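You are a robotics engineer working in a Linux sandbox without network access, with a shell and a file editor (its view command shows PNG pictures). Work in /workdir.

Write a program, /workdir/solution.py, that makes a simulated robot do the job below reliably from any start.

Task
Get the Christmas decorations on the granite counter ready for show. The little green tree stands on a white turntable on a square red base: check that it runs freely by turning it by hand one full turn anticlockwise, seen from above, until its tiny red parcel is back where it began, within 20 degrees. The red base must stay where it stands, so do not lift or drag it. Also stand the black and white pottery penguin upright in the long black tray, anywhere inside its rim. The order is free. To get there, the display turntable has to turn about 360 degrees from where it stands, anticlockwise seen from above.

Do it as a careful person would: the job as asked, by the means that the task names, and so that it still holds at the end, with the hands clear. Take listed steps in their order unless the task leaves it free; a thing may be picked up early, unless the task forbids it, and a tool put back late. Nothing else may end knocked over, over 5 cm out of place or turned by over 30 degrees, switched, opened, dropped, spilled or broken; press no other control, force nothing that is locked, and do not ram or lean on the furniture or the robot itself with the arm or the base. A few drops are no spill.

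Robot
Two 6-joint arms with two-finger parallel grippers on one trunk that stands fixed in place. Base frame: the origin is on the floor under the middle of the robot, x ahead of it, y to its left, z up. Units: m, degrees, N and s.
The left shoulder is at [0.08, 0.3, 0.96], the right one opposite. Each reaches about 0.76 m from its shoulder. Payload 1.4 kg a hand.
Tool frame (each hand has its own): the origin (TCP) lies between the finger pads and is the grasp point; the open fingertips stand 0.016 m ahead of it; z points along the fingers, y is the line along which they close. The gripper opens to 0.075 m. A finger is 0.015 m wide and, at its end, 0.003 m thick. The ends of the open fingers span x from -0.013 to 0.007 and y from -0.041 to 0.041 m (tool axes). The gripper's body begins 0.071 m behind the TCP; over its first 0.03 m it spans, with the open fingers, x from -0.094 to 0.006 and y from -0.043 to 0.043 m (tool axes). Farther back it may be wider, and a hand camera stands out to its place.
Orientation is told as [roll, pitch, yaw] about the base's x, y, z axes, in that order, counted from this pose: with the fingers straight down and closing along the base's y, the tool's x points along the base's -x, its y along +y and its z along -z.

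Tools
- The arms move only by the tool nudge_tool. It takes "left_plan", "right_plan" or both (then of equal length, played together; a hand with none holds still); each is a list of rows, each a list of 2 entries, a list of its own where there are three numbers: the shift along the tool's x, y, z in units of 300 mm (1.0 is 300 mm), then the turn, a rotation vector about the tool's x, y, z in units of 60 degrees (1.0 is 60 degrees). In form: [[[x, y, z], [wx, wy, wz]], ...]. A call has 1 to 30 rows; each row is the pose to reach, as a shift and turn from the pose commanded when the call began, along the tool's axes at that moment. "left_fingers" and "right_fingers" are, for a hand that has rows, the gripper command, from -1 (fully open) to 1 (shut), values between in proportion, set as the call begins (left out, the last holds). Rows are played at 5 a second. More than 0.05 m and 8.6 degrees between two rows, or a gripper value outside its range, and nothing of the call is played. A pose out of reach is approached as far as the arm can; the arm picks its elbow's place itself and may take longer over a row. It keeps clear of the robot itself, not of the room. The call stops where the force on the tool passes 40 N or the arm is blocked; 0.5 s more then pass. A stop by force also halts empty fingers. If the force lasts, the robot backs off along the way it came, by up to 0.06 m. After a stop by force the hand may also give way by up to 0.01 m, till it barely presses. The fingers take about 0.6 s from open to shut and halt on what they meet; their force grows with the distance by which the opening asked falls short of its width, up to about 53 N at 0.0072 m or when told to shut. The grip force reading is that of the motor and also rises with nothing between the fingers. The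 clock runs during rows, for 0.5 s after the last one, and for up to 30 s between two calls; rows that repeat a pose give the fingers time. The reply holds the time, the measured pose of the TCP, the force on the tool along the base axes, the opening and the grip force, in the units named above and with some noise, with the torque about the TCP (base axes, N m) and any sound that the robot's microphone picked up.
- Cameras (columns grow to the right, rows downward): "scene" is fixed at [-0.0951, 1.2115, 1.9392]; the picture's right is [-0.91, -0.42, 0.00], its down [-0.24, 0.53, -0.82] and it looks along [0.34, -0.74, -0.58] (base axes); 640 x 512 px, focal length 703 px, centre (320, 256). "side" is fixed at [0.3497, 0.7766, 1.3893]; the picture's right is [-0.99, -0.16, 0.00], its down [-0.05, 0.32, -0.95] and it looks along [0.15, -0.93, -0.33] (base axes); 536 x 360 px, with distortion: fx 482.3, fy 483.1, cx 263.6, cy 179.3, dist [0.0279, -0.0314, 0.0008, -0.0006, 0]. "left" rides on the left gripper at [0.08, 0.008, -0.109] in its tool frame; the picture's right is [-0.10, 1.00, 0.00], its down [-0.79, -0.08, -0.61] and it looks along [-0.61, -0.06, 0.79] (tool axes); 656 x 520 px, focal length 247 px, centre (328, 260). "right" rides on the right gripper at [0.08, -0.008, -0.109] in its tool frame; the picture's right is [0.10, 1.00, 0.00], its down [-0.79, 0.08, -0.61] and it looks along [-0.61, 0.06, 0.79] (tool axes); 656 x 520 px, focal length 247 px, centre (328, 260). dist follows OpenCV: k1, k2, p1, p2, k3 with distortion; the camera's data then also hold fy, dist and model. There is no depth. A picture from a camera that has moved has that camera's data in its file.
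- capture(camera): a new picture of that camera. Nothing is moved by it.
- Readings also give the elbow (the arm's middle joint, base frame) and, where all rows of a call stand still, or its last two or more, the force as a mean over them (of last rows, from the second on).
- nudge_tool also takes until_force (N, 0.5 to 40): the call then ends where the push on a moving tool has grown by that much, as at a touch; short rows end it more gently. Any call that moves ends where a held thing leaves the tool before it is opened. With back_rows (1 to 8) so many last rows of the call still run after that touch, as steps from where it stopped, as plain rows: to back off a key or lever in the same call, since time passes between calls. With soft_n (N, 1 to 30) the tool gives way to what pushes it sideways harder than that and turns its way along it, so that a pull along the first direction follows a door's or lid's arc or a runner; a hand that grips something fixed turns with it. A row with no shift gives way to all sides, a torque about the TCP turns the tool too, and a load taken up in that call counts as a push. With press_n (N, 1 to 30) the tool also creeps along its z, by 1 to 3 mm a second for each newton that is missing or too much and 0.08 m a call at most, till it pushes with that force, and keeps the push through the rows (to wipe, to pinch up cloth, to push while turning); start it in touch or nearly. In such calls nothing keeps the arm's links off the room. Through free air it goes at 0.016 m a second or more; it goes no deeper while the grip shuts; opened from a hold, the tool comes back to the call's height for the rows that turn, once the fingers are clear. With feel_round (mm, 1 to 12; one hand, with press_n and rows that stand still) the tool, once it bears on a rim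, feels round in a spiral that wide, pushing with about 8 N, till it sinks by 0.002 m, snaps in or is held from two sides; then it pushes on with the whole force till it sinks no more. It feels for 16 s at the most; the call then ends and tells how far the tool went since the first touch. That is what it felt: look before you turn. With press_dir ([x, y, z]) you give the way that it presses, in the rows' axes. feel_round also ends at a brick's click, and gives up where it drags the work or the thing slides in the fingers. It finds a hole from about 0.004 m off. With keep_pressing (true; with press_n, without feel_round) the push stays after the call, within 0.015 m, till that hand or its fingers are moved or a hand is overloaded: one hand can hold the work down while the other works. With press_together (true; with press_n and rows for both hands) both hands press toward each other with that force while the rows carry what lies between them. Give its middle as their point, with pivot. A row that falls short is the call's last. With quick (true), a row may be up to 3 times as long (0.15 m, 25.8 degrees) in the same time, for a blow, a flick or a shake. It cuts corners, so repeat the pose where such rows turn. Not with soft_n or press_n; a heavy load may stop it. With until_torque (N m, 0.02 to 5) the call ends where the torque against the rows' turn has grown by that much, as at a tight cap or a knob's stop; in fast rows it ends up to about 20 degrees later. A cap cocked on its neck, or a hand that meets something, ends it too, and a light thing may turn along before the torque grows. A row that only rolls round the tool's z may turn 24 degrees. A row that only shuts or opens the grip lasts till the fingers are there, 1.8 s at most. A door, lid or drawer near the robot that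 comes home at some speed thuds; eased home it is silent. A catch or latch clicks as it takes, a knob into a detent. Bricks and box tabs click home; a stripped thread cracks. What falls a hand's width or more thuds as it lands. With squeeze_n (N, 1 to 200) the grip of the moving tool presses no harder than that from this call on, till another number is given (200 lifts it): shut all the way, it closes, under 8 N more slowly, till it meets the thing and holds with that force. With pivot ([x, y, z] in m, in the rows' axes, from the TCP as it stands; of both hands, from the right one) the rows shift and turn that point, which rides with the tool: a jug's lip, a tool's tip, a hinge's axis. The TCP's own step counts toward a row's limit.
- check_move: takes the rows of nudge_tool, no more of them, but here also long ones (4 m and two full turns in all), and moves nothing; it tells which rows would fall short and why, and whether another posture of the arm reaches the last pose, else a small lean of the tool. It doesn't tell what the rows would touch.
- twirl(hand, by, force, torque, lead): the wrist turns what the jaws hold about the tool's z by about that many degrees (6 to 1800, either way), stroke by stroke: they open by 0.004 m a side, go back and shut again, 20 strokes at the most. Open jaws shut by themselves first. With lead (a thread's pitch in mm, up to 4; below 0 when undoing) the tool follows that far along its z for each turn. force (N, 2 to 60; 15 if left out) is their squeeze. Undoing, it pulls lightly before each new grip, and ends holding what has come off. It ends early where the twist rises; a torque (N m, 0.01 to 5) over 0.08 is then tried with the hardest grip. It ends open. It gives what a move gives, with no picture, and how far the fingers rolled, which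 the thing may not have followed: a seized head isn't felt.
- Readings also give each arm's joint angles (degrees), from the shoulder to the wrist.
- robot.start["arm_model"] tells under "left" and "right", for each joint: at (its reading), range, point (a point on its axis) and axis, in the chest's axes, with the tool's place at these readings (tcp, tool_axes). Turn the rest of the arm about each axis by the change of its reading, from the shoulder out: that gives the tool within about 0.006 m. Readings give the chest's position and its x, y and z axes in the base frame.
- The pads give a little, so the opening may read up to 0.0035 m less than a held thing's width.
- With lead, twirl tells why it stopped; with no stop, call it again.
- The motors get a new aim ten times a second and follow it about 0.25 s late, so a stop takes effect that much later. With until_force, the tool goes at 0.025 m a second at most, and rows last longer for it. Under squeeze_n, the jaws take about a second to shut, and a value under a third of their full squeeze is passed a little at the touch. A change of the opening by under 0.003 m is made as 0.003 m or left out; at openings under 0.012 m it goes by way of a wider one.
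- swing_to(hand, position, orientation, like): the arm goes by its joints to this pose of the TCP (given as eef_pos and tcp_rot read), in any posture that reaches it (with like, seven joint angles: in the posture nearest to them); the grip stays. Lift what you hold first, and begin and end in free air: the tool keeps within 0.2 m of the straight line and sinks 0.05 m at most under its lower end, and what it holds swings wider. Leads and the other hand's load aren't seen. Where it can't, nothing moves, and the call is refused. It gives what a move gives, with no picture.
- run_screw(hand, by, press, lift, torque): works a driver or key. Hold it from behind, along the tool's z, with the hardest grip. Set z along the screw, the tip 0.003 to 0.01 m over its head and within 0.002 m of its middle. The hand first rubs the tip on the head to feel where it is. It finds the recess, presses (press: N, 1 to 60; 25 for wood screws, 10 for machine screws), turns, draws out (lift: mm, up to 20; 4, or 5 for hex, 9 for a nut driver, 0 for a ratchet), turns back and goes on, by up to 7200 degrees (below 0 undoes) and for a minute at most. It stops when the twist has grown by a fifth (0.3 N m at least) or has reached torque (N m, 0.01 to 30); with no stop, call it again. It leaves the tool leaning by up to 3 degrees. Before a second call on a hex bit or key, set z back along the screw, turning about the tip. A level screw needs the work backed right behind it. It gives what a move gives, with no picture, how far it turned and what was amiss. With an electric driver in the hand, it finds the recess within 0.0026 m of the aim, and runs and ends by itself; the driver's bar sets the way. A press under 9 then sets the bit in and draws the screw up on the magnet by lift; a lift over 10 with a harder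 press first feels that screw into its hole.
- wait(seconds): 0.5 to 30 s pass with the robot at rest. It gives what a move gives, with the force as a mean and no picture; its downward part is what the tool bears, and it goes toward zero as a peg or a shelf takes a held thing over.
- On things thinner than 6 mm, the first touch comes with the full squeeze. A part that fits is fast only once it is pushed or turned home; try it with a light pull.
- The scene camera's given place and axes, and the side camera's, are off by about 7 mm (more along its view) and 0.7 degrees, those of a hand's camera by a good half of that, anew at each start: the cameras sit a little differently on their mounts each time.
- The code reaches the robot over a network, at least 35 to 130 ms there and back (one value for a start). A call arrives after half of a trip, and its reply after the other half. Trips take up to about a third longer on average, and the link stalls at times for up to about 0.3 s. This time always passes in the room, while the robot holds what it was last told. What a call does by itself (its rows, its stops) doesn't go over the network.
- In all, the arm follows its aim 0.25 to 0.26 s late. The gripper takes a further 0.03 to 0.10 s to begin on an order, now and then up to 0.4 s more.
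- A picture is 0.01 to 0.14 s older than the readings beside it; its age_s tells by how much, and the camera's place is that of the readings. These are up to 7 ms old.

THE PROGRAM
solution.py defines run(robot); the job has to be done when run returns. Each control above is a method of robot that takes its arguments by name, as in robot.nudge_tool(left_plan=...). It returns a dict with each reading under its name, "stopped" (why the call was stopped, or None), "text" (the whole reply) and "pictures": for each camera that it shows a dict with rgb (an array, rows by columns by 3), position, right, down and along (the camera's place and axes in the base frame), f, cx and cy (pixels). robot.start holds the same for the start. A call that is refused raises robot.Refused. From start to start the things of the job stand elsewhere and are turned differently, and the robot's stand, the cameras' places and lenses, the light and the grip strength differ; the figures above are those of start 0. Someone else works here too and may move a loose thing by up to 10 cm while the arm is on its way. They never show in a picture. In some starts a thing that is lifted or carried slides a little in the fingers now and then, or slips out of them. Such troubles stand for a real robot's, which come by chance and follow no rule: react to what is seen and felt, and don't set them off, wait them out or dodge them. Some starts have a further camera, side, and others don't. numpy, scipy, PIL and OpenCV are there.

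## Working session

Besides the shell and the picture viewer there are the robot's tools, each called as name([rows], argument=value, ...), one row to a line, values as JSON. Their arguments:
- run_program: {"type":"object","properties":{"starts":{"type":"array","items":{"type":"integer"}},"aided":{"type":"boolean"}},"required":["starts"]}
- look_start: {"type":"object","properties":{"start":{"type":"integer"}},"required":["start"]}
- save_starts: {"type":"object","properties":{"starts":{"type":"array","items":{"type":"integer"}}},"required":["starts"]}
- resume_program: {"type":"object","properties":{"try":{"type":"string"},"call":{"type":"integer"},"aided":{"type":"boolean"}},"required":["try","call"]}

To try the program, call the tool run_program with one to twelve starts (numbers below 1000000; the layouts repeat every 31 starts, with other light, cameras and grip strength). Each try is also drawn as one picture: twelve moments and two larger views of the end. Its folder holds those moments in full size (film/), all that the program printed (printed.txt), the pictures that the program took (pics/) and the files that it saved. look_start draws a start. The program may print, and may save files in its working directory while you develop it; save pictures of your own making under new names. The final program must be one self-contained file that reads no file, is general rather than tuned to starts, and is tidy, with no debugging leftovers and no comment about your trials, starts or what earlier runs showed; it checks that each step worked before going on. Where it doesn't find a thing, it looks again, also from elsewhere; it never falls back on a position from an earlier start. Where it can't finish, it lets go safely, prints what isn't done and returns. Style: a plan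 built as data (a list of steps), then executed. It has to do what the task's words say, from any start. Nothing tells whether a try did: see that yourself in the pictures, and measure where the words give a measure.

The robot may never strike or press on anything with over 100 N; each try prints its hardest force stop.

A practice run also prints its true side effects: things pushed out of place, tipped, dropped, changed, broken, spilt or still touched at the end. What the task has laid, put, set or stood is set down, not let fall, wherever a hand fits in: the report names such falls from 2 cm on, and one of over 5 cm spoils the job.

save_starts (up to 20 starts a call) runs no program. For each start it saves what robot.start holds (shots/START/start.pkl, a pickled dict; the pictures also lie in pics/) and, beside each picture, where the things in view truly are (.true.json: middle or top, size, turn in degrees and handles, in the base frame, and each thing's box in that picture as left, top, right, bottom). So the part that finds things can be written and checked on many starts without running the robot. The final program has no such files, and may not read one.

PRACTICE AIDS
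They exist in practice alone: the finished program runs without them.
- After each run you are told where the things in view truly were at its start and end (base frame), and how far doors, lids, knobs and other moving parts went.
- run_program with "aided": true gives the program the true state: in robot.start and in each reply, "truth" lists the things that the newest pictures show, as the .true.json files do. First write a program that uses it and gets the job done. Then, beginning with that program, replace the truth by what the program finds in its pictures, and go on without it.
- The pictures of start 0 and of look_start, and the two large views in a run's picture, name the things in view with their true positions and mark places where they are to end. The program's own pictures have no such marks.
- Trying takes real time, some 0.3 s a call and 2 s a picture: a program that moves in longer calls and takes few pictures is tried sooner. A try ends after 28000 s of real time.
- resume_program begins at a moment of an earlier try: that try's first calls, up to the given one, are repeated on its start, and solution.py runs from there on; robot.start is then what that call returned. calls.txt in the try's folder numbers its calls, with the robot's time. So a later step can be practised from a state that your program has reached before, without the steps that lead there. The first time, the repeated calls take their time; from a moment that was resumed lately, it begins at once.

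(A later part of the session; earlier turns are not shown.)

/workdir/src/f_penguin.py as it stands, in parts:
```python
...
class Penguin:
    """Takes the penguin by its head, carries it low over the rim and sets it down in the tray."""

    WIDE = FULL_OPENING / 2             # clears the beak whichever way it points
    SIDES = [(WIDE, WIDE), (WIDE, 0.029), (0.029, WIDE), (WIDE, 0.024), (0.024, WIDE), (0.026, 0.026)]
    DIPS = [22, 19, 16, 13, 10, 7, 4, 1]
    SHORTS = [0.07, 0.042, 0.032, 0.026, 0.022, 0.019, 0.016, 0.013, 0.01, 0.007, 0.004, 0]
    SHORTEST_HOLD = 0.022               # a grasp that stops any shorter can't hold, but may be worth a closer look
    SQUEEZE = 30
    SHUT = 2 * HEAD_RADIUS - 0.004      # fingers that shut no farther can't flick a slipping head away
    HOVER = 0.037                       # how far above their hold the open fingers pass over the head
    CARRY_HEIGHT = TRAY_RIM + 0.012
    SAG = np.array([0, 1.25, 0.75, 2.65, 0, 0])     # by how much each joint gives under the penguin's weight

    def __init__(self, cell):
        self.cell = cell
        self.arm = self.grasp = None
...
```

```bash
cd /workdir; cat x12.py x13.py x3.py; cat gs.py; cat lg.sh; python gs.py 35 | tail -50
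```

```text
import re,glob
def resumed(robot):
    d=open('/workdir/resume_from.txt').read().split()[0]; t=robot.start['t']
    class R: start=pickle.load(open(f"/workdir/runs/{d}/start.pkl",'rb'))
    cell=Cell(R); cell.robot=robot; cell.readings=robot.start; pickle.dump(R.start,open('start.pkl','wb'))
    for a in (cell.left,cell.right):
        a.aim=a.tool
        ls=[m for m in (re.match(r'#\d+ t=(\S+) \S* %s at .* lag \[(.*?)\] \[(.*?)\].*'%a.side[0],l) for l in open(f'/workdir/runs/{d}/out.txt')) if m and float(m[1])<=t+.01]
        if ls and 'stopped' not in ls[-1][0]:
            m=ls[-1]; a.aim=Pose(a.tool.p-np.array(m[2].split(),float)/1000,turn(-np.radians(np.array(m[3].split(),float)))@a.tool.R)
        if a.tool.p[2]>1.02: cell.raised.add(a)
    return cell
def _run(robot):
    cell=resumed(robot); arm=list(cell.raised)[0]; sq=float(open('/workdir/resume_from.txt').read().split()[1])
    tool=arm.tool
    arm.set_fingers(arm.opening-0.0036*sq/26-0.0003,squeeze_n=sq)
    az=bearing(tool.R[:,2]); goal=tool.shifted(-(tool.p[0]-0.555)/np.cos(np.radians(az))*heading(az))
    try: arm.steer(goal,sag=Penguin.SAG,pace=0.022)
    except Trouble as t: print(t)
    robot.wait(seconds=3); arm.look(); print(arm.opening,_TRUTH.get('pottery penguin'))


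_plan=make_plan
def make_plan(cell): return [_plan(cell)[1]._replace(tries=3)]
import glob,re,sys
for d in sorted(glob.glob('runs/*')):
    if int(d[5:8])<int(sys.argv[1]): continue
    try: L=open(d+'/out.txt').read().split('\n')
    except: continue
    for i,l in enumerate(L):
        if re.match(r'#\d+ t=\S+ grip ',l):
            w=re.search(r' w (\S+) g (\S+)',l); a=re.search(r'dip (\S+) az (\S+)',l)
            m=re.search(r'yaw (\S+) head in tool (\[.*?\])',L[i+1])
            res='ok'; heads=[]; t0=float(re.search(r't=(\S+)',l)[1])
            for k in L[i+2:]:
                if 'let_go' in k: break
                h=re.search(r'head in tool (\[.*?\])',k)
                if h: heads.append(h[1])
                if 'left the tool' in k and k[0]=='#': res='SLIP '+k.split()[2]+' '+re.search(r'row \d+',k)[0]+' dt %.1f'%(float(re.search(r't=(\S+)',k)[1])-t0); break
            beak=m and (float(m[1])-90-float(a[2])+180)%360-180
            print(d[5:],l.split()[3],'w',w[1],'g',w[2],'dip',a[1],'az',a[2],'beak',beak,m and m[2],'->',heads[-1:] ,res)
cut -c1-${2:-235} runs/$1/out.txt | grep -v "bring \|park\|find tray\|post:\|tree display"
035_start69 r w 0.0533 g 25.6 dip 19 az 6 beak 87.0 [-5.5 -6.  -3.2] -> ['[-5.3 -6.  -3.3]'] ok
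035_start70 r w 0.0446 g 26.2 dip 23 az -2 beak -37.0 [-6.7  0.3 -2.3] -> ['[-1.2  0.7 -2.9]'] ok
035_start72 l w 0.0532 g 28.1 dip 20 az -35 beak 90.0 [-0.3 -5.7  6.7] -> ['[ 0.9 -6.2  7.8]'] ok
035_start75 l w 0.0413 g 30.0 dip 10 az 0 beak -178.0 [-3.7 -0.4  2.7] -> [] SLIP lift/bring_foot row 8 dt 2.7
035_start75 l w 0.0408 g 27.8 dip 11 az 0 beak -178.0 [-6.6 -0.5 -1.3] -> ['[-4.  -0.5 -1. ]'] ok
035_start79 r w 0.0444 g 27.2 dip 23 az 6 beak 143.0 [-6.6 -0.2 -0.3] -> ['[-3.2 -0.2  0.1]'] ok
035_start83 r w 0.052 g 27.3 dip 18 az 5 beak -76.0 [-3.3  6.2 -5. ] -> ['[-3.1  6.3 -5.1]'] ok
035_start87 r w 0.0531 g 26.9 dip 18 az 0 beak 84.0 [-4.8 -5.9  0.8] -> ['[-4.2 -6.1  1.5]'] ok
035_start88 l w 0.041 g 28.7 dip 6 az -24 beak 141.0 [ 0.7 -0.3 16.5] -> ['[ 0.9 -0.3 17.4]'] ok
035_start92 r w 0.0448 g 27.5 dip 24 az 19 beak -31.0 [-8.8  0.2  0.6] -> ['[-7.6 -0.2  0.6]'] ok
036_start10 l w 0.053 g 28.8 dip 17 az -41 beak 94.0 [-6.4 -6.1 -2.2] -> ['[-7.2 -5.6  0.7]'] ok
036_start16 l w 0.0532 g 28.8 dip 21 az -0 beak -101.0 [-6.1  5.8  1.2] -> ['[-4.9  5.9  0.6]'] ok
036_start67 l w 0.0459 g 28.0 dip 22 az -37 beak 136.0 [-17.2  -0.3  -0.9] -> ['[-16.9  -0.5   1.2]'] ok
036_start7 r w 0.041 g 25.7 dip 8 az -30 beak -158.0 [1.8 0.4 6.2] -> ['[1.8 0.6 6. ]'] ok
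036_start75 l w 0.0413 g 29.7 dip 10 az 0 beak -178.0 [ 6.  -0.4  1.3] -> ['[11.6 -0.1 -2.7]'] ok
037_start119 r w 0.0532 g 26.3 dip 9 az 12 beak 102.0 [-4.2 -5.7 10.2] -> ['[-7.7 -6.2 16.9]'] ok
037_start150 r w 0.0524 g 26.4 dip 8 az 6 beak 106.0 [-0.4 -5.7 12.2] -> ['[-2.7 -5.8 17.6]'] ok
037_start181 l w 0.0409 g 28.1 dip 6 az -30 beak 142.0 [ 5.1 -0.  17.7] -> ['[ 5.3 -0.2 17.7]'] ok
037_start88 r w 0.0524 g 26.1 dip 7 az 7 beak 104.0 [ 2.3 -5.6 14. ] -> ['[ 2.9 -6.5 15. ]'] ok
038_start217 r w 0.0405 g 31.2 dip 20 az 12 beak 158.0 [-4.4  1.5 -3.9] -> ['[-3.6  0.7 -4.1]'] ok
038_start218 r w 0.041 g 31.3 dip 21 az -4 beak 154.0 [-5.5  0.6 -0.9] -> ['[-5.2  0.6  0. ]'] ok
038_start219 r w 0.0447 g 27.7 dip 21 az -1 beak 179.0 [-13.1   0.3  -3.7] -> [] SLIP lift/bring_foot row 11 dt 3.3
038_start219 r w 0.041 g 29.4 dip 2 az 18 beak 163.0 [3.  0.2 7.9] -> ['[3.4 0.5 7.9]'] ok
038_start220 r w 0.0412 g 26.0 dip 21 az 18 beak 143.0 [-0.8  0.2  2.4] -> ['[-0.9  0.3  4.2]'] ok
038_start221 l w 0.0446 g 26.8 dip 21 az -17 beak 177.0 [-7.8  0.6 -2.2] -> ['[-9.6  1.2  2.6]'] ok
038_start222 l w 0.0518 g 28.6 dip 24 az -19 beak 107.0 [-5.9 -5.2  0.6] -> ['[-4.7 -5.7 -0.9]'] ok
038_start223 l w 0.0412 g 30.6 dip 21 az -36 beak 143.0 [-2.3 -0.   3.2] -> ['[-2.1 -0.1  2.9]'] ok
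038_start224 r w 0.0411 g 25.7 dip 15 az 7 beak 169.0 [-4.5  0.2 11.8] -> ['[-4.2  1.3 15.1]'] ok
038_start225 r w 0.0406 g 26.9 dip 20 az -1 beak -41.0 [-3.5 -0.3 -3.7] -> ['[-4.2  2.2  0.1]'] ok
038_start226 r w 0.0408 g 28.5 dip 23 az 1 beak 140.0 [-3.2  0.  -1.9] -> ['[-3.3  0.2 -1.2]'] ok
038_start227 l w 0.0535 g 28.3 dip 20 az -36 beak 101.0 [-6.9 -5.6  2.2] -> [] SLIP lift/bring_foot row 15 dt 4.2
038_start227 l w 0.041 g 28.2 dip 20 az -29 beak 141.0 [-3.2  0.2  0.5] -> ['[ 0.5  0.5 -2.9]'] ok
038_start228 r w 0.0403 g 25.9 dip 23 az -0 beak 131.0 [-1.3  0.7 -7.4] -> ['[-0.4  0.1 -8. ]'] SLIP carry/bring_foot row 16 dt 8.4
039_start219 r w 0.0408 g 45.6 dip 20 az -0 beak 178.0 [-5.   0.2 -0.9] -> ['[-4.3  0.5 -2.5]'] ok
039_start227 l w 0.0534 g 57.9 dip 18 az -41 beak 95.0 [-6.3 -5.9  2.4] -> ['[-6.3 -6.   9.2]'] ok
039_start228 r w 0.051 g 58.0 dip 23 az -0 beak 109.0 [-2.8 -5.3 -2. ] -> ['[-3.7 -5.1 -0.9]'] ok
039_start69 r w 0.0454 g 54.3 dip 19 az -17 beak -172.0 [-10.5  -0.1   4.5] -> ['[-10.4   0.    5.2]'] ok
040_start229 r w 0.0442 g 53.2 dip 23 az 13 beak -180.0 [-7.5  0.1  1.6] -> ['[-8.   0.6  2.4]'] ok
040_start230 l w 0.0405 g 44.6 dip 11 az 0 beak -178.0 [-1.1 -0.2 -1.7] -> ['[-0.5  0.1 -0. ]'] ok
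040_start231 l w 0.0407 g 45.0 dip 2 az -18 beak 7.0 [ 4.6 -1.  17.2] -> ['[ 3.3  0.1 18.2]'] ok
040_start232 r w 0.041 g 47.3 dip 19 az 5 beak -141.0 [-2.8  0.7  1. ] -> ['[-3.2  0.   4.2]'] ok
040_start233 l w 0.0528 g 59.8 dip 21 az -0 beak -102.0 [-6.2  5.8  1.9] -> ['[-4.   6.   0.4]'] ok
040_start234 r w 0.0444 g 51.4 dip 25 az 6 beak 144.0 [-7.2 -0.1  0.3] -> [] SLIP carry/bring_foot row 14 dt 7.6
040_start235 r w 0.0423 g 53.6 dip 23 az 1 beak 64.0 [-5.  -0.7  2.3] -> ['[-5.6  1.2  8.6]'] ok
040_start236 r w 0.0403 g 45.6 dip 21 az 1 beak 137.0 [-4.2  0.6 -2.9] -> ['[-3.4  0.7 -3. ]'] ok
040_start237 r w 0.0458 g 56.1 dip 21 az 12 beak -55.0 [-8.2  0.2 -4.6] -> ['[-3.7 -0.7  1.4]'] ok
040_start238 r w 0.0506 g 59.7 dip 16 az 0 beak -99.0 [-5.8  5.9 -3.4] -> ['[-5.5  5.6 -3.4]'] ok
040_start239 l w 0.0408 g 54.3 dip 18 az -24 beak -157.0 [-3.2  0.6  4.5] -> ['[-3.3 -0.3  6.9]'] ok
040_start240 r w 0.0406 g 49.7 dip 23 az 19 beak 156.0 [-4.3  0.7 -1.9] -> ['[-3.5  0.8 -2.3]'] ok
041_start240 r w 0.041 g 26.6 dip 23 az 19 beak 162.0 [-4.9  0.7 -1.5] -> ['[-4.5  0.6 -1.3]'] ok
```

```bash
cd /workdir; python gs.py 0 > /tmp/gs.txt; wc -l /tmp/gs.txt; grep SLIP /tmp/gs.txt; cut -c1-3 /tmp/gs.txt | uniq -c | tr '\n' ';'; ls runs | wc -l; grep -l "left the tool" runs/*/out.txt
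```

```text
128 /tmp/gs.txt
008_start16 l w 0.041 g 29.5 dip 26 az 22 beak None None -> [] SLIP lift row 7 dt 2.6
008_start7 r w 0.0413 g 27.1 dip 19 az 3 beak None None -> [] SLIP lift row 7 dt 3.4
008_start7 r w 0.0413 g 31.4 dip 20 az 13 beak None None -> [] SLIP lift row 8 dt 2.6
009_start7 r w 0.0446 g 26.0 dip 10 az 9 beak None None -> ['[-2.7 -0.7  5. ]'] SLIP set_down row 1 dt 6.6
012_start10 l w 0.0532 g 28.2 dip 17 az -30 beak 87.0 [-4.1 -5.4 -0.3] -> [] SLIP lift row 8 dt 3.6
012_start10 l w 0.0412 g 28.4 dip 16 az -29 beak -86.0 [-3.4  0.7  3.1] -> ['[-3.   0.7  2.8]'] SLIP carry row 5 dt 5.3
013_start30 r w 0.0409 g 29.0 dip 24 az 19 beak -49.0 [-1.2 -0.1 -3.3] -> ['[-2.1 -0.  -2.5]'] SLIP carry/bring_foot row 4 dt 4.9
018_start7 r w 0.0406 g 32.0 dip 21 az 0 beak 166.0 [-3.7 -1.3 -1.9] -> [] SLIP lift/bring_foot row 7 dt 2.6
018_start7 r w 0.041 g 26.2 dip 18 az 1 beak 161.0 [-4.7 -1.9  0.4] -> [] SLIP lift/bring_foot row 7 dt 2.2
018_start7 r w 0.041 g 25.9 dip 17 az -6 beak None None -> [] SLIP lift/bring_foot row 7 dt 2.8
023_start7 r w 0.0403 g 31.6 dip 21 az -0 beak None None -> [] SLIP lift/bring_foot row 13 dt 3.7
023_start7 r w 0.0406 g 25.9 dip 21 az 0 beak None None -> [] SLIP lift/bring_foot row 13 dt 3.8
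035_start67 l w 0.0412 g 28.2 dip 17 az -43 beak 142.0 [-3.   0.   2.3] -> ['[-3.  -0.   2.3]'] SLIP carry/bring_foot row 12 dt 14.6
035_start69 r w 0.0411 g 28.5 dip 22 az 0 beak 172.0 [-3.8  0.5 -0.3] -> [] SLIP lift/bring_foot row 12 dt 3.4
035_start69 r w 0.0458 g 26.1 dip 19 az -17 beak -172.0 [-10.5   0.2   2.1] -> [] SLIP lift/bring_foot row 11 dt 3.3
035_start75 l w 0.0413 g 30.0 dip 10 az 0 beak -178.0 [-3.7 -0.4  2.7] -> [] SLIP lift/bring_foot row 8 dt 2.7
038_start219 r w 0.0447 g 27.7 dip 21 az -1 beak 179.0 [-13.1   0.3  -3.7] -> [] SLIP lift/bring_foot row 11 dt 3.3
038_start227 l w 0.0535 g 28.3 dip 20 az -36 beak 101.0 [-6.9 -5.6  2.2] -> [] SLIP lift/bring_foot row 15 dt 4.2
038_start228 r w 0.0403 g 25.9 dip 23 az -0 beak 131.0 [-1.3  0.7 -7.4] -> ['[-0.4  0.1 -8. ]'] SLIP carry/bring_foot row 16 dt 8.4
040_start234 r w 0.0444 g 51.4 dip 25 az 6 beak 144.0 [-7.2 -0.1  0.3] -> [] SLIP carry/bring_foot row 14 dt 7.6
      7 006;      7 008;      4 009;      3 011;     11 012;      6 013;      8 018;      2 020;      5 023;      9 024;     10 026;      2 028;      1 029;     13 035;      5 036;      4 037;     14 038;      4 039;     12 040;      1 041;155
runs/008_start16/out.txt
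runs/008_start7/out.txt
runs/009_start7/out.txt
runs/011_start16/out.txt
runs/012_start10/out.txt
runs/013_start30/out.txt
runs/018_start7/out.txt
runs/023_start7/out.txt
runs/035_start67/out.txt
runs/035_start69/out.txt
runs/035_start72/out.txt
runs/035_start75/out.txt
runs/035_start88/out.txt
runs/038_start219/out.txt
runs/038_start227/out.txt
runs/038_start228/out.txt
runs/040_start234/out.txt
runs/042_start234/out.txt
runs/043_start234/out.txt
runs/044_start234/out.txt
runs/045_start228/out.txt
```

```bash
cd /workdir; cp -r src src_v9; sed -i 's/    SQUEEZE = 30/    SQUEEZE = 15/' src/f_penguin.py; grep -n "SQUEEZE =" src/*; sh mk.sh
```

```text
src/e_turn.py:7:    SQUEEZE = 10
src/f_penguin.py:22:    SQUEEZE = 15
```

run_program(starts=[241,242,243,244,245,246,247,248,249,250,251,252])

```text
start 241: the program ran to its end; ended at 211 s after 82 calls; force stops 0; side effects: none; picture: runs/046_start241/film.png
truly, at the start (base frame, m): display turntable middle [0.58, 0.179, 1.014], turned to -0.0 degrees (shut 0.0, open 360.0); pottery penguin middle [0.708, -0.114, 0.994], turned -166.0 degrees; black tray top [0.58, -0.135, 0.938], turned -90.0 degrees; turning display switch middle [0.575, 0.243, 0.958], slid to -0.0 (shut 0.0, open 0.01); long black tray middle [0.58, -0.135, 0.945], turned -90.0 degrees; turning tree display middle [0.58, 0.18, 0.959], turned -90.0 degrees; left stocking holder middle [0.295, -0.49, 0.893], turned -90.0 degrees; stocking loop middle [0.26, -0.491, 0.844], turned -91.0 degrees; tall cookie tin middle [0.63, 0.425, 1.048], turned -90.0 degrees; cookie tin lid middle [0.63, 0.425, 1.155], turned -90.0 degrees; left christmas stocking middle [0.262, -0.488, 0.558], its own corners [[0.299, -0.392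, 0.457], [0.246, -0.53, 0.342], [0.217, -0.602, 0.735], [0.262, -0.488, 0.821]], 20% lying open; near cupboard left door middle [0.543, 0.448, 0.509], turned to 0.0 degrees (shut 0.0, open 88.0); near cupboard right door middle [0.543, -0.07, 0.509], turned to 0.0 degrees (shut 0.0, open 88.0)
truly, at the end (base frame, m): display turntable middle [0.58, 0.18, 1.014], turned to 362.9 degrees (shut 0.0, open 360.0); pottery penguin middle [0.573, -0.127, 0.998], turned -167.0 degrees; black tray top [0.58, -0.135, 0.938], turned -90.0 degrees; turning display switch middle [0.575, 0.244, 0.958], slid to 0.0 (shut 0.0, open 0.01); long black tray middle [0.58, -0.135, 0.945], turned -90.0 degrees; turning tree display middle [0.579, 0.181, 0.959], turned -90.0 degrees; left stocking holder middle [0.295, -0.49, 0.893], turned -90.0 degrees; stocking loop middle [0.26, -0.491, 0.844], turned -91.0 degrees; tall cookie tin middle [0.63, 0.425, 1.048], turned -90.0 degrees; cookie tin lid middle [0.63, 0.425, 1.155], turned -90.0 degrees
truly, parts that move: display turntable turns from 0 (shut) to 360 (open) degrees: -0 at the start, -0 to 362.9 on the way, 362.9 at the end; turning display switch slides from 0 (shut) to 10 (open) mm: -0 at the start, -0 to -0 on the way, 0 at the end; near cupboard left door turns from 0 (shut) to 88 (open) degrees: 0 at the start, 0 to 0 on the way, 0 at the end; near cupboard right door turns from 0 (shut) to 88 (open) degrees: 0 at the start, 0 to 0 on the way, 0 at the end
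The turntable has turned by 363 degrees; its base is 2 mm from where it stood.
The penguin stands in the tray, 13 mm from its middle line.

start 242: the program ran to its end; ended at 218 s after 86 calls; force stops 0; side effects: none; picture: runs/046_start242/film.png
truly, at the start (base frame, m): display turntable middle [0.6, 0.156, 1.014], turned to 0.0 degrees (shut 0.0, open 360.0); pottery penguin middle [0.739, -0.152, 0.994], turned 169.0 degrees; black tray top [0.6, -0.158, 0.938], turned -90.0 degrees; turning display switch middle [0.595, 0.22, 0.958], slid to 0.0 (shut 0.0, open 0.01); long black tray middle [0.6, -0.158, 0.945], turned -90.0 degrees; turning tree display middle [0.6, 0.157, 0.959], turned -90.0 degrees; tall cookie tin middle [0.65, 0.402, 1.048], turned -90.0 degrees; left stocking holder middle [0.295, -0.64, 0.893], turned -90.0 degrees; cookie tin lid middle [0.65, 0.402, 1.155], turned -90.0 degrees; near cupboard left door middle [0.543, 0.298, 0.509], turned to 0.0 degrees (shut 0.0, open 88.0); near cupboard right door middle [0.543, -0.22, 0.509], turned to 0.0 degrees (shut 0.0, open 88.0)
truly, at the end (base frame, m): display turntable middle [0.6, 0.156, 1.014], turned to 358.6 degrees (shut 0.0, open 360.0); pottery penguin middle [0.605, -0.137, 0.998], turned 168.0 degrees; black tray top [0.6, -0.158, 0.938], turned -90.0 degrees; long black tray middle [0.6, -0.158, 0.945], turned -90.0 degrees; turning tree display middle [0.599, 0.156, 0.959], turned -90.0 degrees; tall cookie tin middle [0.65, 0.402, 1.048], turned -90.0 degrees; cookie tin lid middle [0.65, 0.402, 1.155], turned -90.0 degrees; left stocking holder middle [0.295, -0.64, 0.893], turned -90.0 degrees
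truly, parts that move: display turntable turns from 0 (shut) to 360 (open) degrees: 0 at the start, -0.8 to 358.6 on the way, 358.6 at the end; turning display switch slides from 0 (shut) to 10 (open) mm: 0 at the start, 0 to 0 on the way, 0 at the end; near cupboard left door turns from 0 (shut) to 88 (open) degrees: 0 at the start, 0 to 0 on the way, 0 at the end; near cupboard right door turns from 0 (shut) to 88 (open) degrees: 0 at the start, 0 to 0 on the way, 0 at the end
The turntable has turned by 359 degrees; its base is 3 mm from where it stood.
The penguin stands in the tray, 2 mm from its middle line.

start 243: the program ran to its end; ended at 563 s after 171 calls; force stops 0; side effects: none; picture: runs/046_start243/film.png
truly, at the start (base frame, m): display turntable middle [0.6, 0.331, 1.014], turned to 0.0 degrees (shut 0.0, open 360.0); pottery penguin middle [0.738, -0.011, 0.994], turned -157.0 degrees; black tray top [0.59, 0.008, 0.938], turned -89.0 degrees; turning tree display middle [0.6, 0.332, 0.959], turned -90.0 degrees; left stocking holder middle [0.295, -0.49, 0.893], turned -90.0 degrees; stocking loop middle [0.26, -0.491, 0.844], turned -91.0 degrees; long black tray middle [0.59, 0.008, 0.945], turned -89.0 degrees; tall cookie tin middle [0.65, 0.577, 1.048], turned -90.0 degrees; left christmas stocking middle [0.262, -0.488, 0.558], its own corners [[0.299, -0.392, 0.457], [0.246, -0.53, 0.342], [0.217, -0.602, 0.735], [0.262, -0.488, 0.821]], 20% lying open; near cupboard left door middle [0.543, 0.448, 0.509], turned to 0.0 degrees (shut 0.0, open 88.0); near cupboard right door middle [0.543, -0.07, 0.509], turned to 0.0 degrees (shut 0.0, open 88.0)
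truly, at the end (base frame, m): display turntable middle [0.6, 0.331, 1.014], turned to 358.7 degrees (shut 0.0, open 360.0); pottery penguin middle [0.782, 0.056, 0.994], turned -151.0 degrees; black tray top [0.593, 0.008, 0.938], turned -90.0 degrees; left stocking holder middle [0.295, -0.49, 0.893], turned -90.0 degrees; turning tree display middle [0.6, 0.332, 0.959], turned -90.0 degrees; stocking loop middle [0.26, -0.491, 0.844], turned -91.0 degrees; long black tray middle [0.593, 0.008, 0.945], turned -90.0 degrees
truly, parts that move: display turntable turns from 0 (shut) to 360 (open) degrees: 0 at the start, 0 to 358.7 on the way, 358.7 at the end; near cupboard left door turns from 0 (shut) to 88 (open) degrees: 0 at the start, 0 to 0 on the way, 0 at the end; near cupboard right door turns from 0 (shut) to 88 (open) degrees: 0 at the start, 0 to 0 on the way, 0 at the end
The turntable has turned by 359 degrees; its base is 3 mm from where it stood.
Approach: the penguin is no longer where it stood.
Approach: the penguin is no longer where it stood.
Approach: the penguin is out of the left arm's reach.
Reach head: something holds the hand back.
Approach: the penguin is out of the left arm's reach.
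Approach: the penguin is out of the left arm's reach.
Approach: the penguin is out of the left arm's reach.
Approach: the penguin is out of the left arm's reach.
Not done: stand the penguin in the tray.

start 244: the program ran to its end; ended at 231 s after 92 calls; force stops 0; side effects: none; picture: runs/046_start244/film.png
truly, at the start (base frame, m): display turntable middle [0.55, 0.27, 1.014], turned to 0.0 degrees (shut 0.0, open 360.0); pottery penguin middle [0.655, 0.019, 0.994], turned 91.0 degrees; black tray top [0.55, -0.044, 0.938], turned -90.0 degrees; left stocking holder middle [0.245, -0.49, 0.893], turned -90.0 degrees; turning display switch middle [0.545, 0.334, 0.958], slid to 0.0 (shut 0.0, open 0.01); turning tree display middle [0.55, 0.271, 0.959], turned -90.0 degrees; stocking loop middle [0.21, -0.491, 0.844], turned -91.0 degrees; large pine cone middle [0.395, -0.535, 1.011], turned -90.0 degrees; long black tray middle [0.55, -0.044, 0.945], turned -90.0 degrees; left christmas stocking middle [0.212, -0.488, 0.558], its own corners [[0.249, -0.392, 0.457], [0.196, -0.53, 0.342], [0.167, -0.602, 0.735], [0.212, -0.488, 0.821]], 20% lying open; tall cookie tin middle [0.6, 0.516, 1.048], turned -90.0 degrees; near cupboard left door middle [0.493, 0.448, 0.509], turned to 0.0 degrees (shut 0.0, open 88.0); near cupboard right door middle [0.493, -0.07, 0.509], turned to 0.0 degrees (shut 0.0, open 88.0)
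truly, at the end (base frame, m): display turntable middle [0.551, 0.27, 1.014], turned to 362.8 degrees (shut 0.0, open 360.0); pottery penguin middle [0.552, 0.066, 0.998], turned 90.0 degrees; black tray top [0.55, -0.044, 0.938], turned -90.0 degrees; turning tree display middle [0.55, 0.271, 0.959], turned -90.0 degrees; turning display switch middle [0.545, 0.334, 0.958], slid to 0.0 (shut 0.0, open 0.01); left stocking holder middle [0.245, -0.49, 0.893], turned -90.0 degrees; long black tray middle [0.55, -0.044, 0.945], turned -90.0 degrees; large pine cone middle [0.395, -0.535, 1.011], turned -90.0 degrees; stocking loop middle [0.21, -0.491, 0.844], turned -91.0 degrees; tall cookie tin middle [0.6, 0.516, 1.048], turned -90.0 degrees; cookie tin lid middle [0.6, 0.516, 1.155], turned -90.0 degrees
truly, parts that move: display turntable turns from 0 (shut) to 360 (open) degrees: 0 at the start, -0.2 to 362.8 on the way, 362.8 at the end; turning display switch slides from 0 (shut) to 10 (open) mm: 0 at the start, 0 to 0 on the way, 0 at the end; near cupboard left door turns from 0 (shut) to 88 (open) degrees: 0 at the start, 0 to 0 on the way, 0 at the end; near cupboard right door turns from 0 (shut) to 88 (open) degrees: 0 at the start, 0 to 0 on the way, 0 at the end
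The turntable has turned by 363 degrees; its base is 3 mm from where it stood.
The penguin stands in the tray, 3 mm from its middle line.

start 245: the program ran to its end; ended at 232 s after 92 calls; force stops 0; side effects: none; picture: runs/046_start245/film.png
truly, at the start (base frame, m): display turntable middle [0.55, 0.288, 1.014], turned to 0.0 degrees (shut 0.0, open 360.0); pottery penguin middle [0.676, 0.068, 0.994], turned 120.0 degrees; black tray top [0.55, -0.026, 0.938], turned -90.0 degrees; left stocking holder middle [0.245, -0.49, 0.893], turned -90.0 degrees; turning tree display middle [0.55, 0.289, 0.959], turned -90.0 degrees; turning display switch middle [0.545, 0.352, 0.958], slid to 0.0 (shut 0.0, open 0.01); stocking loop middle [0.21, -0.491, 0.844], turned -91.0 degrees; long black tray middle [0.55, -0.026, 0.945], turned -90.0 degrees; left christmas stocking middle [0.212, -0.488, 0.558], its own corners [[0.249, -0.392, 0.457], [0.196, -0.53, 0.342], [0.167, -0.602, 0.735], [0.212, -0.488, 0.821]], 20% lying open; tall cookie tin middle [0.6, 0.534, 1.048], turned -90.0 degrees; near cupboard left door middle [0.493, 0.448, 0.509], turned to 0.0 degrees (shut 0.0, open 88.0); near cupboard right door middle [0.493, -0.07, 0.509], turned to 0.0 degrees (shut 0.0, open 88.0)
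truly, at the end (base frame, m): display turntable middle [0.55, 0.289, 1.014], turned to 360.6 degrees (shut 0.0, open 360.0); pottery penguin middle [0.549, 0.084, 0.998], turned 122.0 degrees; black tray top [0.55, -0.026, 0.938], turned -90.0 degrees; turning tree display middle [0.55, 0.289, 0.959], turned -90.0 degrees; turning display switch middle [0.545, 0.352, 0.958], slid to 0.0 (shut 0.0, open 0.01); left stocking holder middle [0.245, -0.49, 0.893], turned -90.0 degrees; long black tray middle [0.55, -0.026, 0.945], turned -90.0 degrees; stocking loop middle [0.21, -0.491, 0.844], turned -91.0 degrees; tall cookie tin middle [0.6, 0.534, 1.048], turned -90.0 degrees; cookie tin lid middle [0.6, 0.534, 1.155], turned -90.0 degrees
truly, parts that move: display turntable turns from 0 (shut) to 360 (open) degrees: 0 at the start, 0 to 360.6 on the way, 360.6 at the end; turning display switch slides from 0 (shut) to 10 (open) mm: 0 at the start, 0 to 0 on the way, 0 at the end; near cupboard left door turns from 0 (shut) to 88 (open) degrees: 0 at the start, 0 to 0 on the way, 0 at the end; near cupboard right door turns from 0 (shut) to 88 (open) degrees: 0 at the start, 0 to 0 on the way, 0 at the end
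The turntable has turned by 361 degrees; its base is 2 mm from where it stood.
The penguin stands in the tray, 5 mm from its middle line.

start 246: the program ran to its end; ended at 194 s after 80 calls; force stops 0; side effects: none; picture: runs/046_start246/film.png
truly, at the start (base frame, m): display turntable middle [0.55, 0.236, 1.014], turned to 0.0 degrees (shut 0.0, open 360.0); pottery penguin middle [0.648, -0.06, 0.994], turned -120.0 degrees; black tray top [0.55, -0.078, 0.938], turned -90.0 degrees; left stocking holder middle [0.245, -0.49, 0.893], turned -90.0 degrees; turning display switch middle [0.545, 0.3, 0.958], slid to 0.0 (shut 0.0, open 0.01); turning tree display middle [0.55, 0.237, 0.959], turned -90.0 degrees; long black tray middle [0.55, -0.078, 0.945], turned -90.0 degrees; large pine cone middle [0.395, -0.535, 1.011], turned -90.0 degrees; tall cookie tin middle [0.6, 0.482, 1.048], turned -90.0 degrees; left christmas stocking middle [0.212, -0.488, 0.558], its own corners [[0.249, -0.392, 0.457], [0.196, -0.53, 0.342], [0.167, -0.602, 0.735], [0.212, -0.488, 0.821]], 20% lying open; cookie tin lid middle [0.6, 0.482, 1.155], turned -90.0 degrees; near cupboard left door middle [0.493, 0.448, 0.509], turned to 0.0 degrees (shut 0.0, open 88.0)
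truly, at the end (base frame, m): display turntable middle [0.551, 0.237, 1.014], turned to 363.2 degrees (shut 0.0, open 360.0); pottery penguin middle [0.544, -0.069, 0.998], turned -121.0 degrees; black tray top [0.55, -0.078, 0.938], turned -90.0 degrees; turning display switch middle [0.546, 0.301, 0.958], slid to 0.0 (shut 0.0, open 0.01); turning tree display middle [0.551, 0.238, 0.959], turned -90.0 degrees; long black tray middle [0.55, -0.078, 0.945], turned -90.0 degrees; left stocking holder middle [0.245, -0.49, 0.893], turned -90.0 degrees; large pine cone middle [0.395, -0.535, 1.011], turned -90.0 degrees; tall cookie tin middle [0.6, 0.482, 1.048], turned -90.0 degrees; cookie tin lid middle [0.6, 0.482, 1.155], turned -90.0 degrees
truly, parts that move: display turntable turns from 0 (shut) to 360 (open) degrees: 0 at the start, 0 to 363.2 on the way, 363.2 at the end; turning display switch slides from 0 (shut) to 10 (open) mm: 0 at the start, 0 to 0 on the way, 0 at the end; near cupboard left door turns from 0 (shut) to 88 (open) degrees: 0 at the start, 0 to 0 on the way, 0 at the end
The turntable has turned by 363 degrees; its base is 2 mm from where it stood.
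The penguin stands in the tray, 6 mm from its middle line.

start 247: the program ran to its end; ended at 199 s after 79 calls; force stops 0; side effects: none; picture: runs/046_start247/film.png
truly, at the start (base frame, m): display turntable middle [0.55, 0.232, 1.014], turned to 0.0 degrees (shut 0.0, open 360.0); pottery penguin middle [0.67, -0.129, 0.994], turned 80.0 degrees; black tray top [0.55, -0.082, 0.938], turned -90.0 degrees; left stocking holder middle [0.245, -0.49, 0.893], turned -90.0 degrees; turning display switch middle [0.545, 0.296, 0.958], slid to 0.0 (shut 0.0, open 0.01); turning tree display middle [0.55, 0.233, 0.959], turned -90.0 degrees; stocking loop middle [0.21, -0.491, 0.844], turned -91.0 degrees; long black tray middle [0.55, -0.082, 0.945], turned -90.0 degrees; tall cookie tin middle [0.6, 0.478, 1.048], turned -90.0 degrees; left christmas stocking middle [0.212, -0.488, 0.558], its own corners [[0.249, -0.392, 0.457], [0.196, -0.53, 0.342], [0.167, -0.602, 0.735], [0.212, -0.488, 0.821]], 20% lying open; cookie tin lid middle [0.6, 0.478, 1.155], turned -90.0 degrees; near cupboard left door middle [0.493, 0.448, 0.509], turned to 0.0 degrees (shut 0.0, open 88.0)
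truly, at the end (base frame, m): display turntable middle [0.55, 0.231, 1.014], turned to 363.5 degrees (shut 0.0, open 360.0); pottery penguin middle [0.552, -0.171, 0.998], turned 80.0 degrees; black tray top [0.55, -0.082, 0.938], turned -90.0 degrees; turning display switch middle [0.544, 0.295, 0.958], slid to 0.0 (shut 0.0, open 0.01); turning tree display middle [0.549, 0.232, 0.959], turned -90.0 degrees; long black tray middle [0.55, -0.082, 0.945], turned -90.0 degrees; left stocking holder middle [0.245, -0.49, 0.893], turned -90.0 degrees; stocking loop middle [0.21, -0.491, 0.844], turned -91.0 degrees; tall cookie tin middle [0.6, 0.478, 1.048], turned -90.0 degrees; cookie tin lid middle [0.6, 0.478, 1.155], turned -90.0 degrees
truly, parts that move: display turntable turns from 0 (shut) to 360 (open) degrees: 0 at the start, 0 to 363.5 on the way, 363.5 at the end; turning display switch slides from 0 (shut) to 10 (open) mm: 0 at the start, 0 to 0 on the way, 0 at the end; near cupboard left door turns from 0 (shut) to 88 (open) degrees: 0 at the start, 0 to 0 on the way, 0 at the end
The turntable has turned by 363 degrees; its base is 3 mm from where it stood.
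The penguin stands in the tray, 3 mm from its middle line.

start 248: the program ran to its end; ended at 199 s after 79 calls; force stops 0; side effects: none; picture: runs/046_start248/film.png
truly, at the start (base frame, m): display turntable middle [0.55, 0.167, 1.014], turned to 0.0 degrees (shut 0.0, open 360.0); pottery penguin middle [0.682, -0.059, 0.994], turned 82.0 degrees; black tray top [0.546, -0.133, 0.938], turned 88.0 degrees; turning display switch middle [0.545, 0.231, 0.958], slid to 0.0 (shut 0.0, open 0.01); turning tree display middle [0.55, 0.168, 0.959], turned -90.0 degrees; left stocking holder middle [0.245, -0.59, 0.893], turned -90.0 degrees; long black tray middle [0.546, -0.133, 0.945], turned 88.0 degrees; stocking loop middle [0.21, -0.591, 0.844], turned -91.0 degrees; tall cookie tin middle [0.6, 0.413, 1.048], turned -90.0 degrees; cookie tin lid middle [0.6, 0.413, 1.155], turned -90.0 degrees; near cupboard left door middle [0.493, 0.348, 0.509], turned to 0.0 degrees (shut 0.0, open 88.0); left christmas stocking middle [0.212, -0.588, 0.558], its own corners [[0.249, -0.492, 0.457], [0.196, -0.63, 0.342], [0.167, -0.702, 0.735], [0.212, -0.588, 0.821]], 20% lying open; near cupboard right door middle [0.493, -0.17, 0.509], turned to 0.0 degrees (shut 0.0, open 88.0)
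truly, at the end (base frame, m): display turntable middle [0.55, 0.167, 1.014], turned to 362.6 degrees (shut 0.0, open 360.0); pottery penguin middle [0.552, -0.087, 0.998], turned 82.0 degrees; black tray top [0.546, -0.133, 0.938], turned 88.0 degrees; turning display switch middle [0.545, 0.231, 0.958], slid to 0.0 (shut 0.0, open 0.01); long black tray middle [0.546, -0.133, 0.945], turned 88.0 degrees; turning tree display middle [0.55, 0.168, 0.959], turned -90.0 degrees; tall cookie tin middle [0.6, 0.413, 1.048], turned -90.0 degrees; cookie tin lid middle [0.6, 0.413, 1.155], turned -90.0 degrees; left stocking holder middle [0.245, -0.59, 0.893], turned -90.0 degrees; stocking loop middle [0.21, -0.591, 0.844], turned -91.0 degrees
truly, parts that move: display turntable turns from 0 (shut) to 360 (open) degrees: 0 at the start, -0.1 to 362.7 on the way, 362.6 at the end; turning display switch slides from 0 (shut) to 10 (open) mm: 0 at the start, 0 to 0 on the way, 0 at the end; near cupboard left door turns from 0 (shut) to 88 (open) degrees: 0 at the start, 0 to 0 on the way, 0 at the end; near cupboard right door turns from 0 (shut) to 88 (open) degrees: 0 at the start, 0 to 0 on the way, 0 at the end
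The turntable has turned by 362 degrees; its base is 2 mm from where it stood.
The penguin stands in the tray, 3 mm from its middle line.

start 249: the program ran to its end; ended at 215 s after 87 calls; force stops 0; side effects: none; picture: runs/046_start249/film.png
truly, at the start (base frame, m): display turntable middle [0.55, 0.269, 1.014], turned to 0.0 degrees (shut 0.0, open 360.0); pottery penguin middle [0.648, -0.027, 0.994], turned -120.0 degrees; black tray top [0.55, -0.045, 0.938], turned -90.0 degrees; left stocking holder middle [0.245, -0.49, 0.893], turned -90.0 degrees; turning display switch middle [0.545, 0.333, 0.958], slid to 0.0 (shut 0.0, open 0.01); turning tree display middle [0.55, 0.27, 0.959], turned -90.0 degrees; stocking loop middle [0.21, -0.491, 0.844], turned -91.0 degrees; long black tray middle [0.55, -0.045, 0.945], turned -90.0 degrees; tall cookie tin middle [0.6, 0.515, 1.048], turned -90.0 degrees; left christmas stocking middle [0.212, -0.488, 0.558], its own corners [[0.249, -0.392, 0.457], [0.196, -0.53, 0.342], [0.167, -0.602, 0.735], [0.212, -0.488, 0.821]], 20% lying open; near cupboard left door middle [0.493, 0.448, 0.509], turned to 0.0 degrees (shut 0.0, open 88.0)
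truly, at the end (base frame, m): display turntable middle [0.551, 0.269, 1.014], turned to 360.4 degrees (shut 0.0, open 360.0); pottery penguin middle [0.553, -0.009, 0.998], turned -120.0 degrees; black tray top [0.549, -0.045, 0.938], turned -90.0 degrees; turning tree display middle [0.55, 0.27, 0.959], turned -90.0 degrees; turning display switch middle [0.545, 0.333, 0.958], slid to 0.0 (shut 0.0, open 0.01); left stocking holder middle [0.245, -0.49, 0.893], turned -90.0 degrees; long black tray middle [0.549, -0.045, 0.945], turned -90.0 degrees; stocking loop middle [0.21, -0.491, 0.844], turned -91.0 degrees; tall cookie tin middle [0.6, 0.515, 1.048], turned -90.0 degrees; cookie tin lid middle [0.6, 0.515, 1.155], turned -90.0 degrees
truly, parts that move: display turntable turns from 0 (shut) to 360 (open) degrees: 0 at the start, -0.1 to 360.4 on the way, 360.4 at the end; turning display switch slides from 0 (shut) to 10 (open) mm: 0 at the start, 0 to 0 on the way, 0 at the end; near cupboard left door turns from 0 (shut) to 88 (open) degrees: 0 at the start, 0 to 0 on the way, 0 at the end
The turntable has turned by 360 degrees; its base is 1 mm from where it stood.
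The penguin stands in the tray, 4 mm from its middle line.

start 250: the program ran to its end; ended at 217 s after 87 calls; force stops 0; side effects: none; picture: runs/046_start250/film.png
truly, at the start (base frame, m): display turntable middle [0.55, 0.202, 1.014], turned to 0.0 degrees (shut 0.0, open 360.0); pottery penguin middle [0.675, -0.042, 0.994], turned -90.0 degrees; black tray top [0.55, -0.112, 0.938], turned -90.0 degrees; left stocking holder middle [0.245, -0.54, 0.893], turned -90.0 degrees; turning display switch middle [0.545, 0.266, 0.958], slid to 0.0 (shut 0.0, open 0.01); stocking loop middle [0.21, -0.541, 0.844], turned -91.0 degrees; turning tree display middle [0.55, 0.203, 0.959], turned -90.0 degrees; long black tray middle [0.55, -0.112, 0.945], turned -90.0 degrees; tall cookie tin middle [0.6, 0.448, 1.048], turned -90.0 degrees; left christmas stocking middle [0.212, -0.538, 0.558], its own corners [[0.249, -0.442, 0.457], [0.196, -0.58, 0.342], [0.167, -0.652, 0.735], [0.212, -0.538, 0.821]], 20% lying open; cookie tin lid middle [0.6, 0.448, 1.155], turned -90.0 degrees; near cupboard left door middle [0.493, 0.398, 0.509], turned to 0.0 degrees (shut 0.0, open 88.0)
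truly, at the end (base frame, m): display turntable middle [0.552, 0.203, 1.014], turned to 362.3 degrees (shut 0.0, open 360.0); pottery penguin middle [0.547, -0.044, 0.998], turned -90.0 degrees; black tray top [0.55, -0.112, 0.938], turned -90.0 degrees; turning display switch middle [0.546, 0.267, 0.958], slid to 0.0 (shut 0.0, open 0.01); turning tree display middle [0.551, 0.204, 0.959], turned -90.0 degrees; long black tray middle [0.55, -0.112, 0.945], turned -90.0 degrees; tall cookie tin middle [0.6, 0.448, 1.048], turned -90.0 degrees; left stocking holder middle [0.245, -0.54, 0.893], turned -90.0 degrees; cookie tin lid middle [0.6, 0.448, 1.155], turned -90.0 degrees; stocking loop middle [0.21, -0.541, 0.844], turned -91.0 degrees
truly, parts that move: display turntable turns from 0 (shut) to 360 (open) degrees: 0 at the start, 0 to 362.3 on the way, 362.3 at the end; turning display switch slides from 0 (shut) to 10 (open) mm: 0 at the start, 0 to 0 on the way, 0 at the end; near cupboard left door turns from 0 (shut) to 88 (open) degrees: 0 at the start, 0 to 0 on the way, 0 at the end
The turntable has turned by 362 degrees; its base is 1 mm from where it stood.
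The penguin stands in the tray, 3 mm from its middle line.

start 251: the program ran to its end; ended at 206 s after 83 calls; force stops 0; side effects: none; picture: runs/046_start251/film.png
truly, at the start (base frame, m): display turntable middle [0.55, 0.301, 1.014], turned to 0.0 degrees (shut 0.0, open 360.0); pottery penguin middle [0.669, 0.001, 0.994], turned -107.0 degrees; black tray top [0.55, -0.013, 0.938], turned -90.0 degrees; left stocking holder middle [0.245, -0.54, 0.893], turned -90.0 degrees; turning tree display middle [0.55, 0.302, 0.959], turned -90.0 degrees; turning display switch middle [0.545, 0.365, 0.958], slid to 0.0 (shut 0.0, open 0.01); stocking loop middle [0.21, -0.541, 0.844], turned -91.0 degrees; long black tray middle [0.55, -0.013, 0.945], turned -90.0 degrees; left christmas stocking middle [0.212, -0.538, 0.558], its own corners [[0.249, -0.442, 0.457], [0.196, -0.58, 0.342], [0.167, -0.652, 0.735], [0.212, -0.538, 0.821]], 20% lying open; tall cookie tin middle [0.6, 0.547, 1.048], turned -90.0 degrees; near cupboard left door middle [0.493, 0.398, 0.509], turned to 0.0 degrees (shut 0.0, open 88.0)
truly, at the end (base frame, m): display turntable middle [0.551, 0.301, 1.014], turned to 360.3 degrees (shut 0.0, open 360.0); pottery penguin middle [0.551, -0.041, 0.998], turned -107.0 degrees; black tray top [0.55, -0.013, 0.938], turned -90.0 degrees; turning tree display middle [0.55, 0.302, 0.959], turned -90.0 degrees; turning display switch middle [0.545, 0.365, 0.958], slid to 0.0 (shut 0.0, open 0.01); long black tray middle [0.55, -0.013, 0.945], turned -90.0 degrees; left stocking holder middle [0.245, -0.54, 0.893], turned -90.0 degrees; stocking loop middle [0.21, -0.541, 0.844], turned -91.0 degrees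; tall cookie tin middle [0.6, 0.547, 1.048], turned -90.0 degrees; cookie tin lid middle [0.6, 0.547, 1.155], turned -90.0 degrees
truly, parts that move: display turntable turns from 0 (shut) to 360 (open) degrees: 0 at the start, 0 to 360.3 on the way, 360.3 at the end; turning display switch slides from 0 (shut) to 10 (open) mm: 0 at the start, 0 to 0 on the way, 0 at the end; near cupboard left door turns from 0 (shut) to 88 (open) degrees: 0 at the start, 0 to 0 on the way, 0 at the end
The turntable has turned by 361 degrees; its base is 2 mm from where it stood.
The penguin stands in the tray, 5 mm from its middle line.

start 252: the program ran to its end; ended at 230 s after 90 calls; force stops 0; side effects: none; picture: runs/046_start252/film.png
truly, at the start (base frame, m): display turntable middle [0.55, 0.285, 1.014], turned to 0.0 degrees (shut 0.0, open 360.0); pottery penguin middle [0.675, 0.027, 0.994], turned 74.0 degrees; black tray top [0.55, -0.029, 0.938], turned -90.0 degrees; left stocking holder middle [0.245, -0.49, 0.893], turned -90.0 degrees; turning display switch middle [0.545, 0.349, 0.958], slid to 0.0 (shut 0.0, open 0.01); turning tree display middle [0.55, 0.286, 0.959], turned -90.0 degrees; long black tray middle [0.55, -0.029, 0.945], turned -90.0 degrees; left christmas stocking middle [0.212, -0.488, 0.558], its own corners [[0.249, -0.392, 0.457], [0.196, -0.53, 0.342], [0.167, -0.602, 0.735], [0.212, -0.488, 0.821]], 20% lying open; tall cookie tin middle [0.6, 0.53, 1.048], turned -90.0 degrees; near cupboard left door middle [0.493, 0.448, 0.509], turned to 0.0 degrees (shut 0.0, open 88.0)
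truly, at the end (base frame, m): display turntable middle [0.55, 0.285, 1.014], turned to 360.5 degrees (shut 0.0, open 360.0); pottery penguin middle [0.554, 0.068, 0.998], turned 74.0 degrees; black tray top [0.55, -0.029, 0.938], turned -90.0 degrees; turning tree display middle [0.55, 0.285, 0.959], turned -90.0 degrees; turning display switch middle [0.544, 0.348, 0.958], slid to 0.0 (shut 0.0, open 0.01); left stocking holder middle [0.245, -0.49, 0.893], turned -90.0 degrees; long black tray middle [0.55, -0.029, 0.945], turned -90.0 degrees; stocking loop middle [0.21, -0.491, 0.844], turned -91.0 degrees; tall cookie tin middle [0.6, 0.53, 1.048], turned -90.0 degrees; cookie tin lid middle [0.6, 0.53, 1.155], turned -90.0 degrees
truly, parts that move: display turntable turns from 0 (shut) to 360 (open) degrees: 0 at the start, -0.8 to 360.5 on the way, 360.5 at the end; turning display switch slides from 0 (shut) to 10 (open) mm: 0 at the start, 0 to 0 on the way, 0 at the end; near cupboard left door turns from 0 (shut) to 88 (open) degrees: 0 at the start, 0 to 0 on the way, 0 at the end
The turntable has turned by 361 degrees; its base is 3 mm from where it stood.
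The penguin stands in the tray, 1 mm from its middle line.
```

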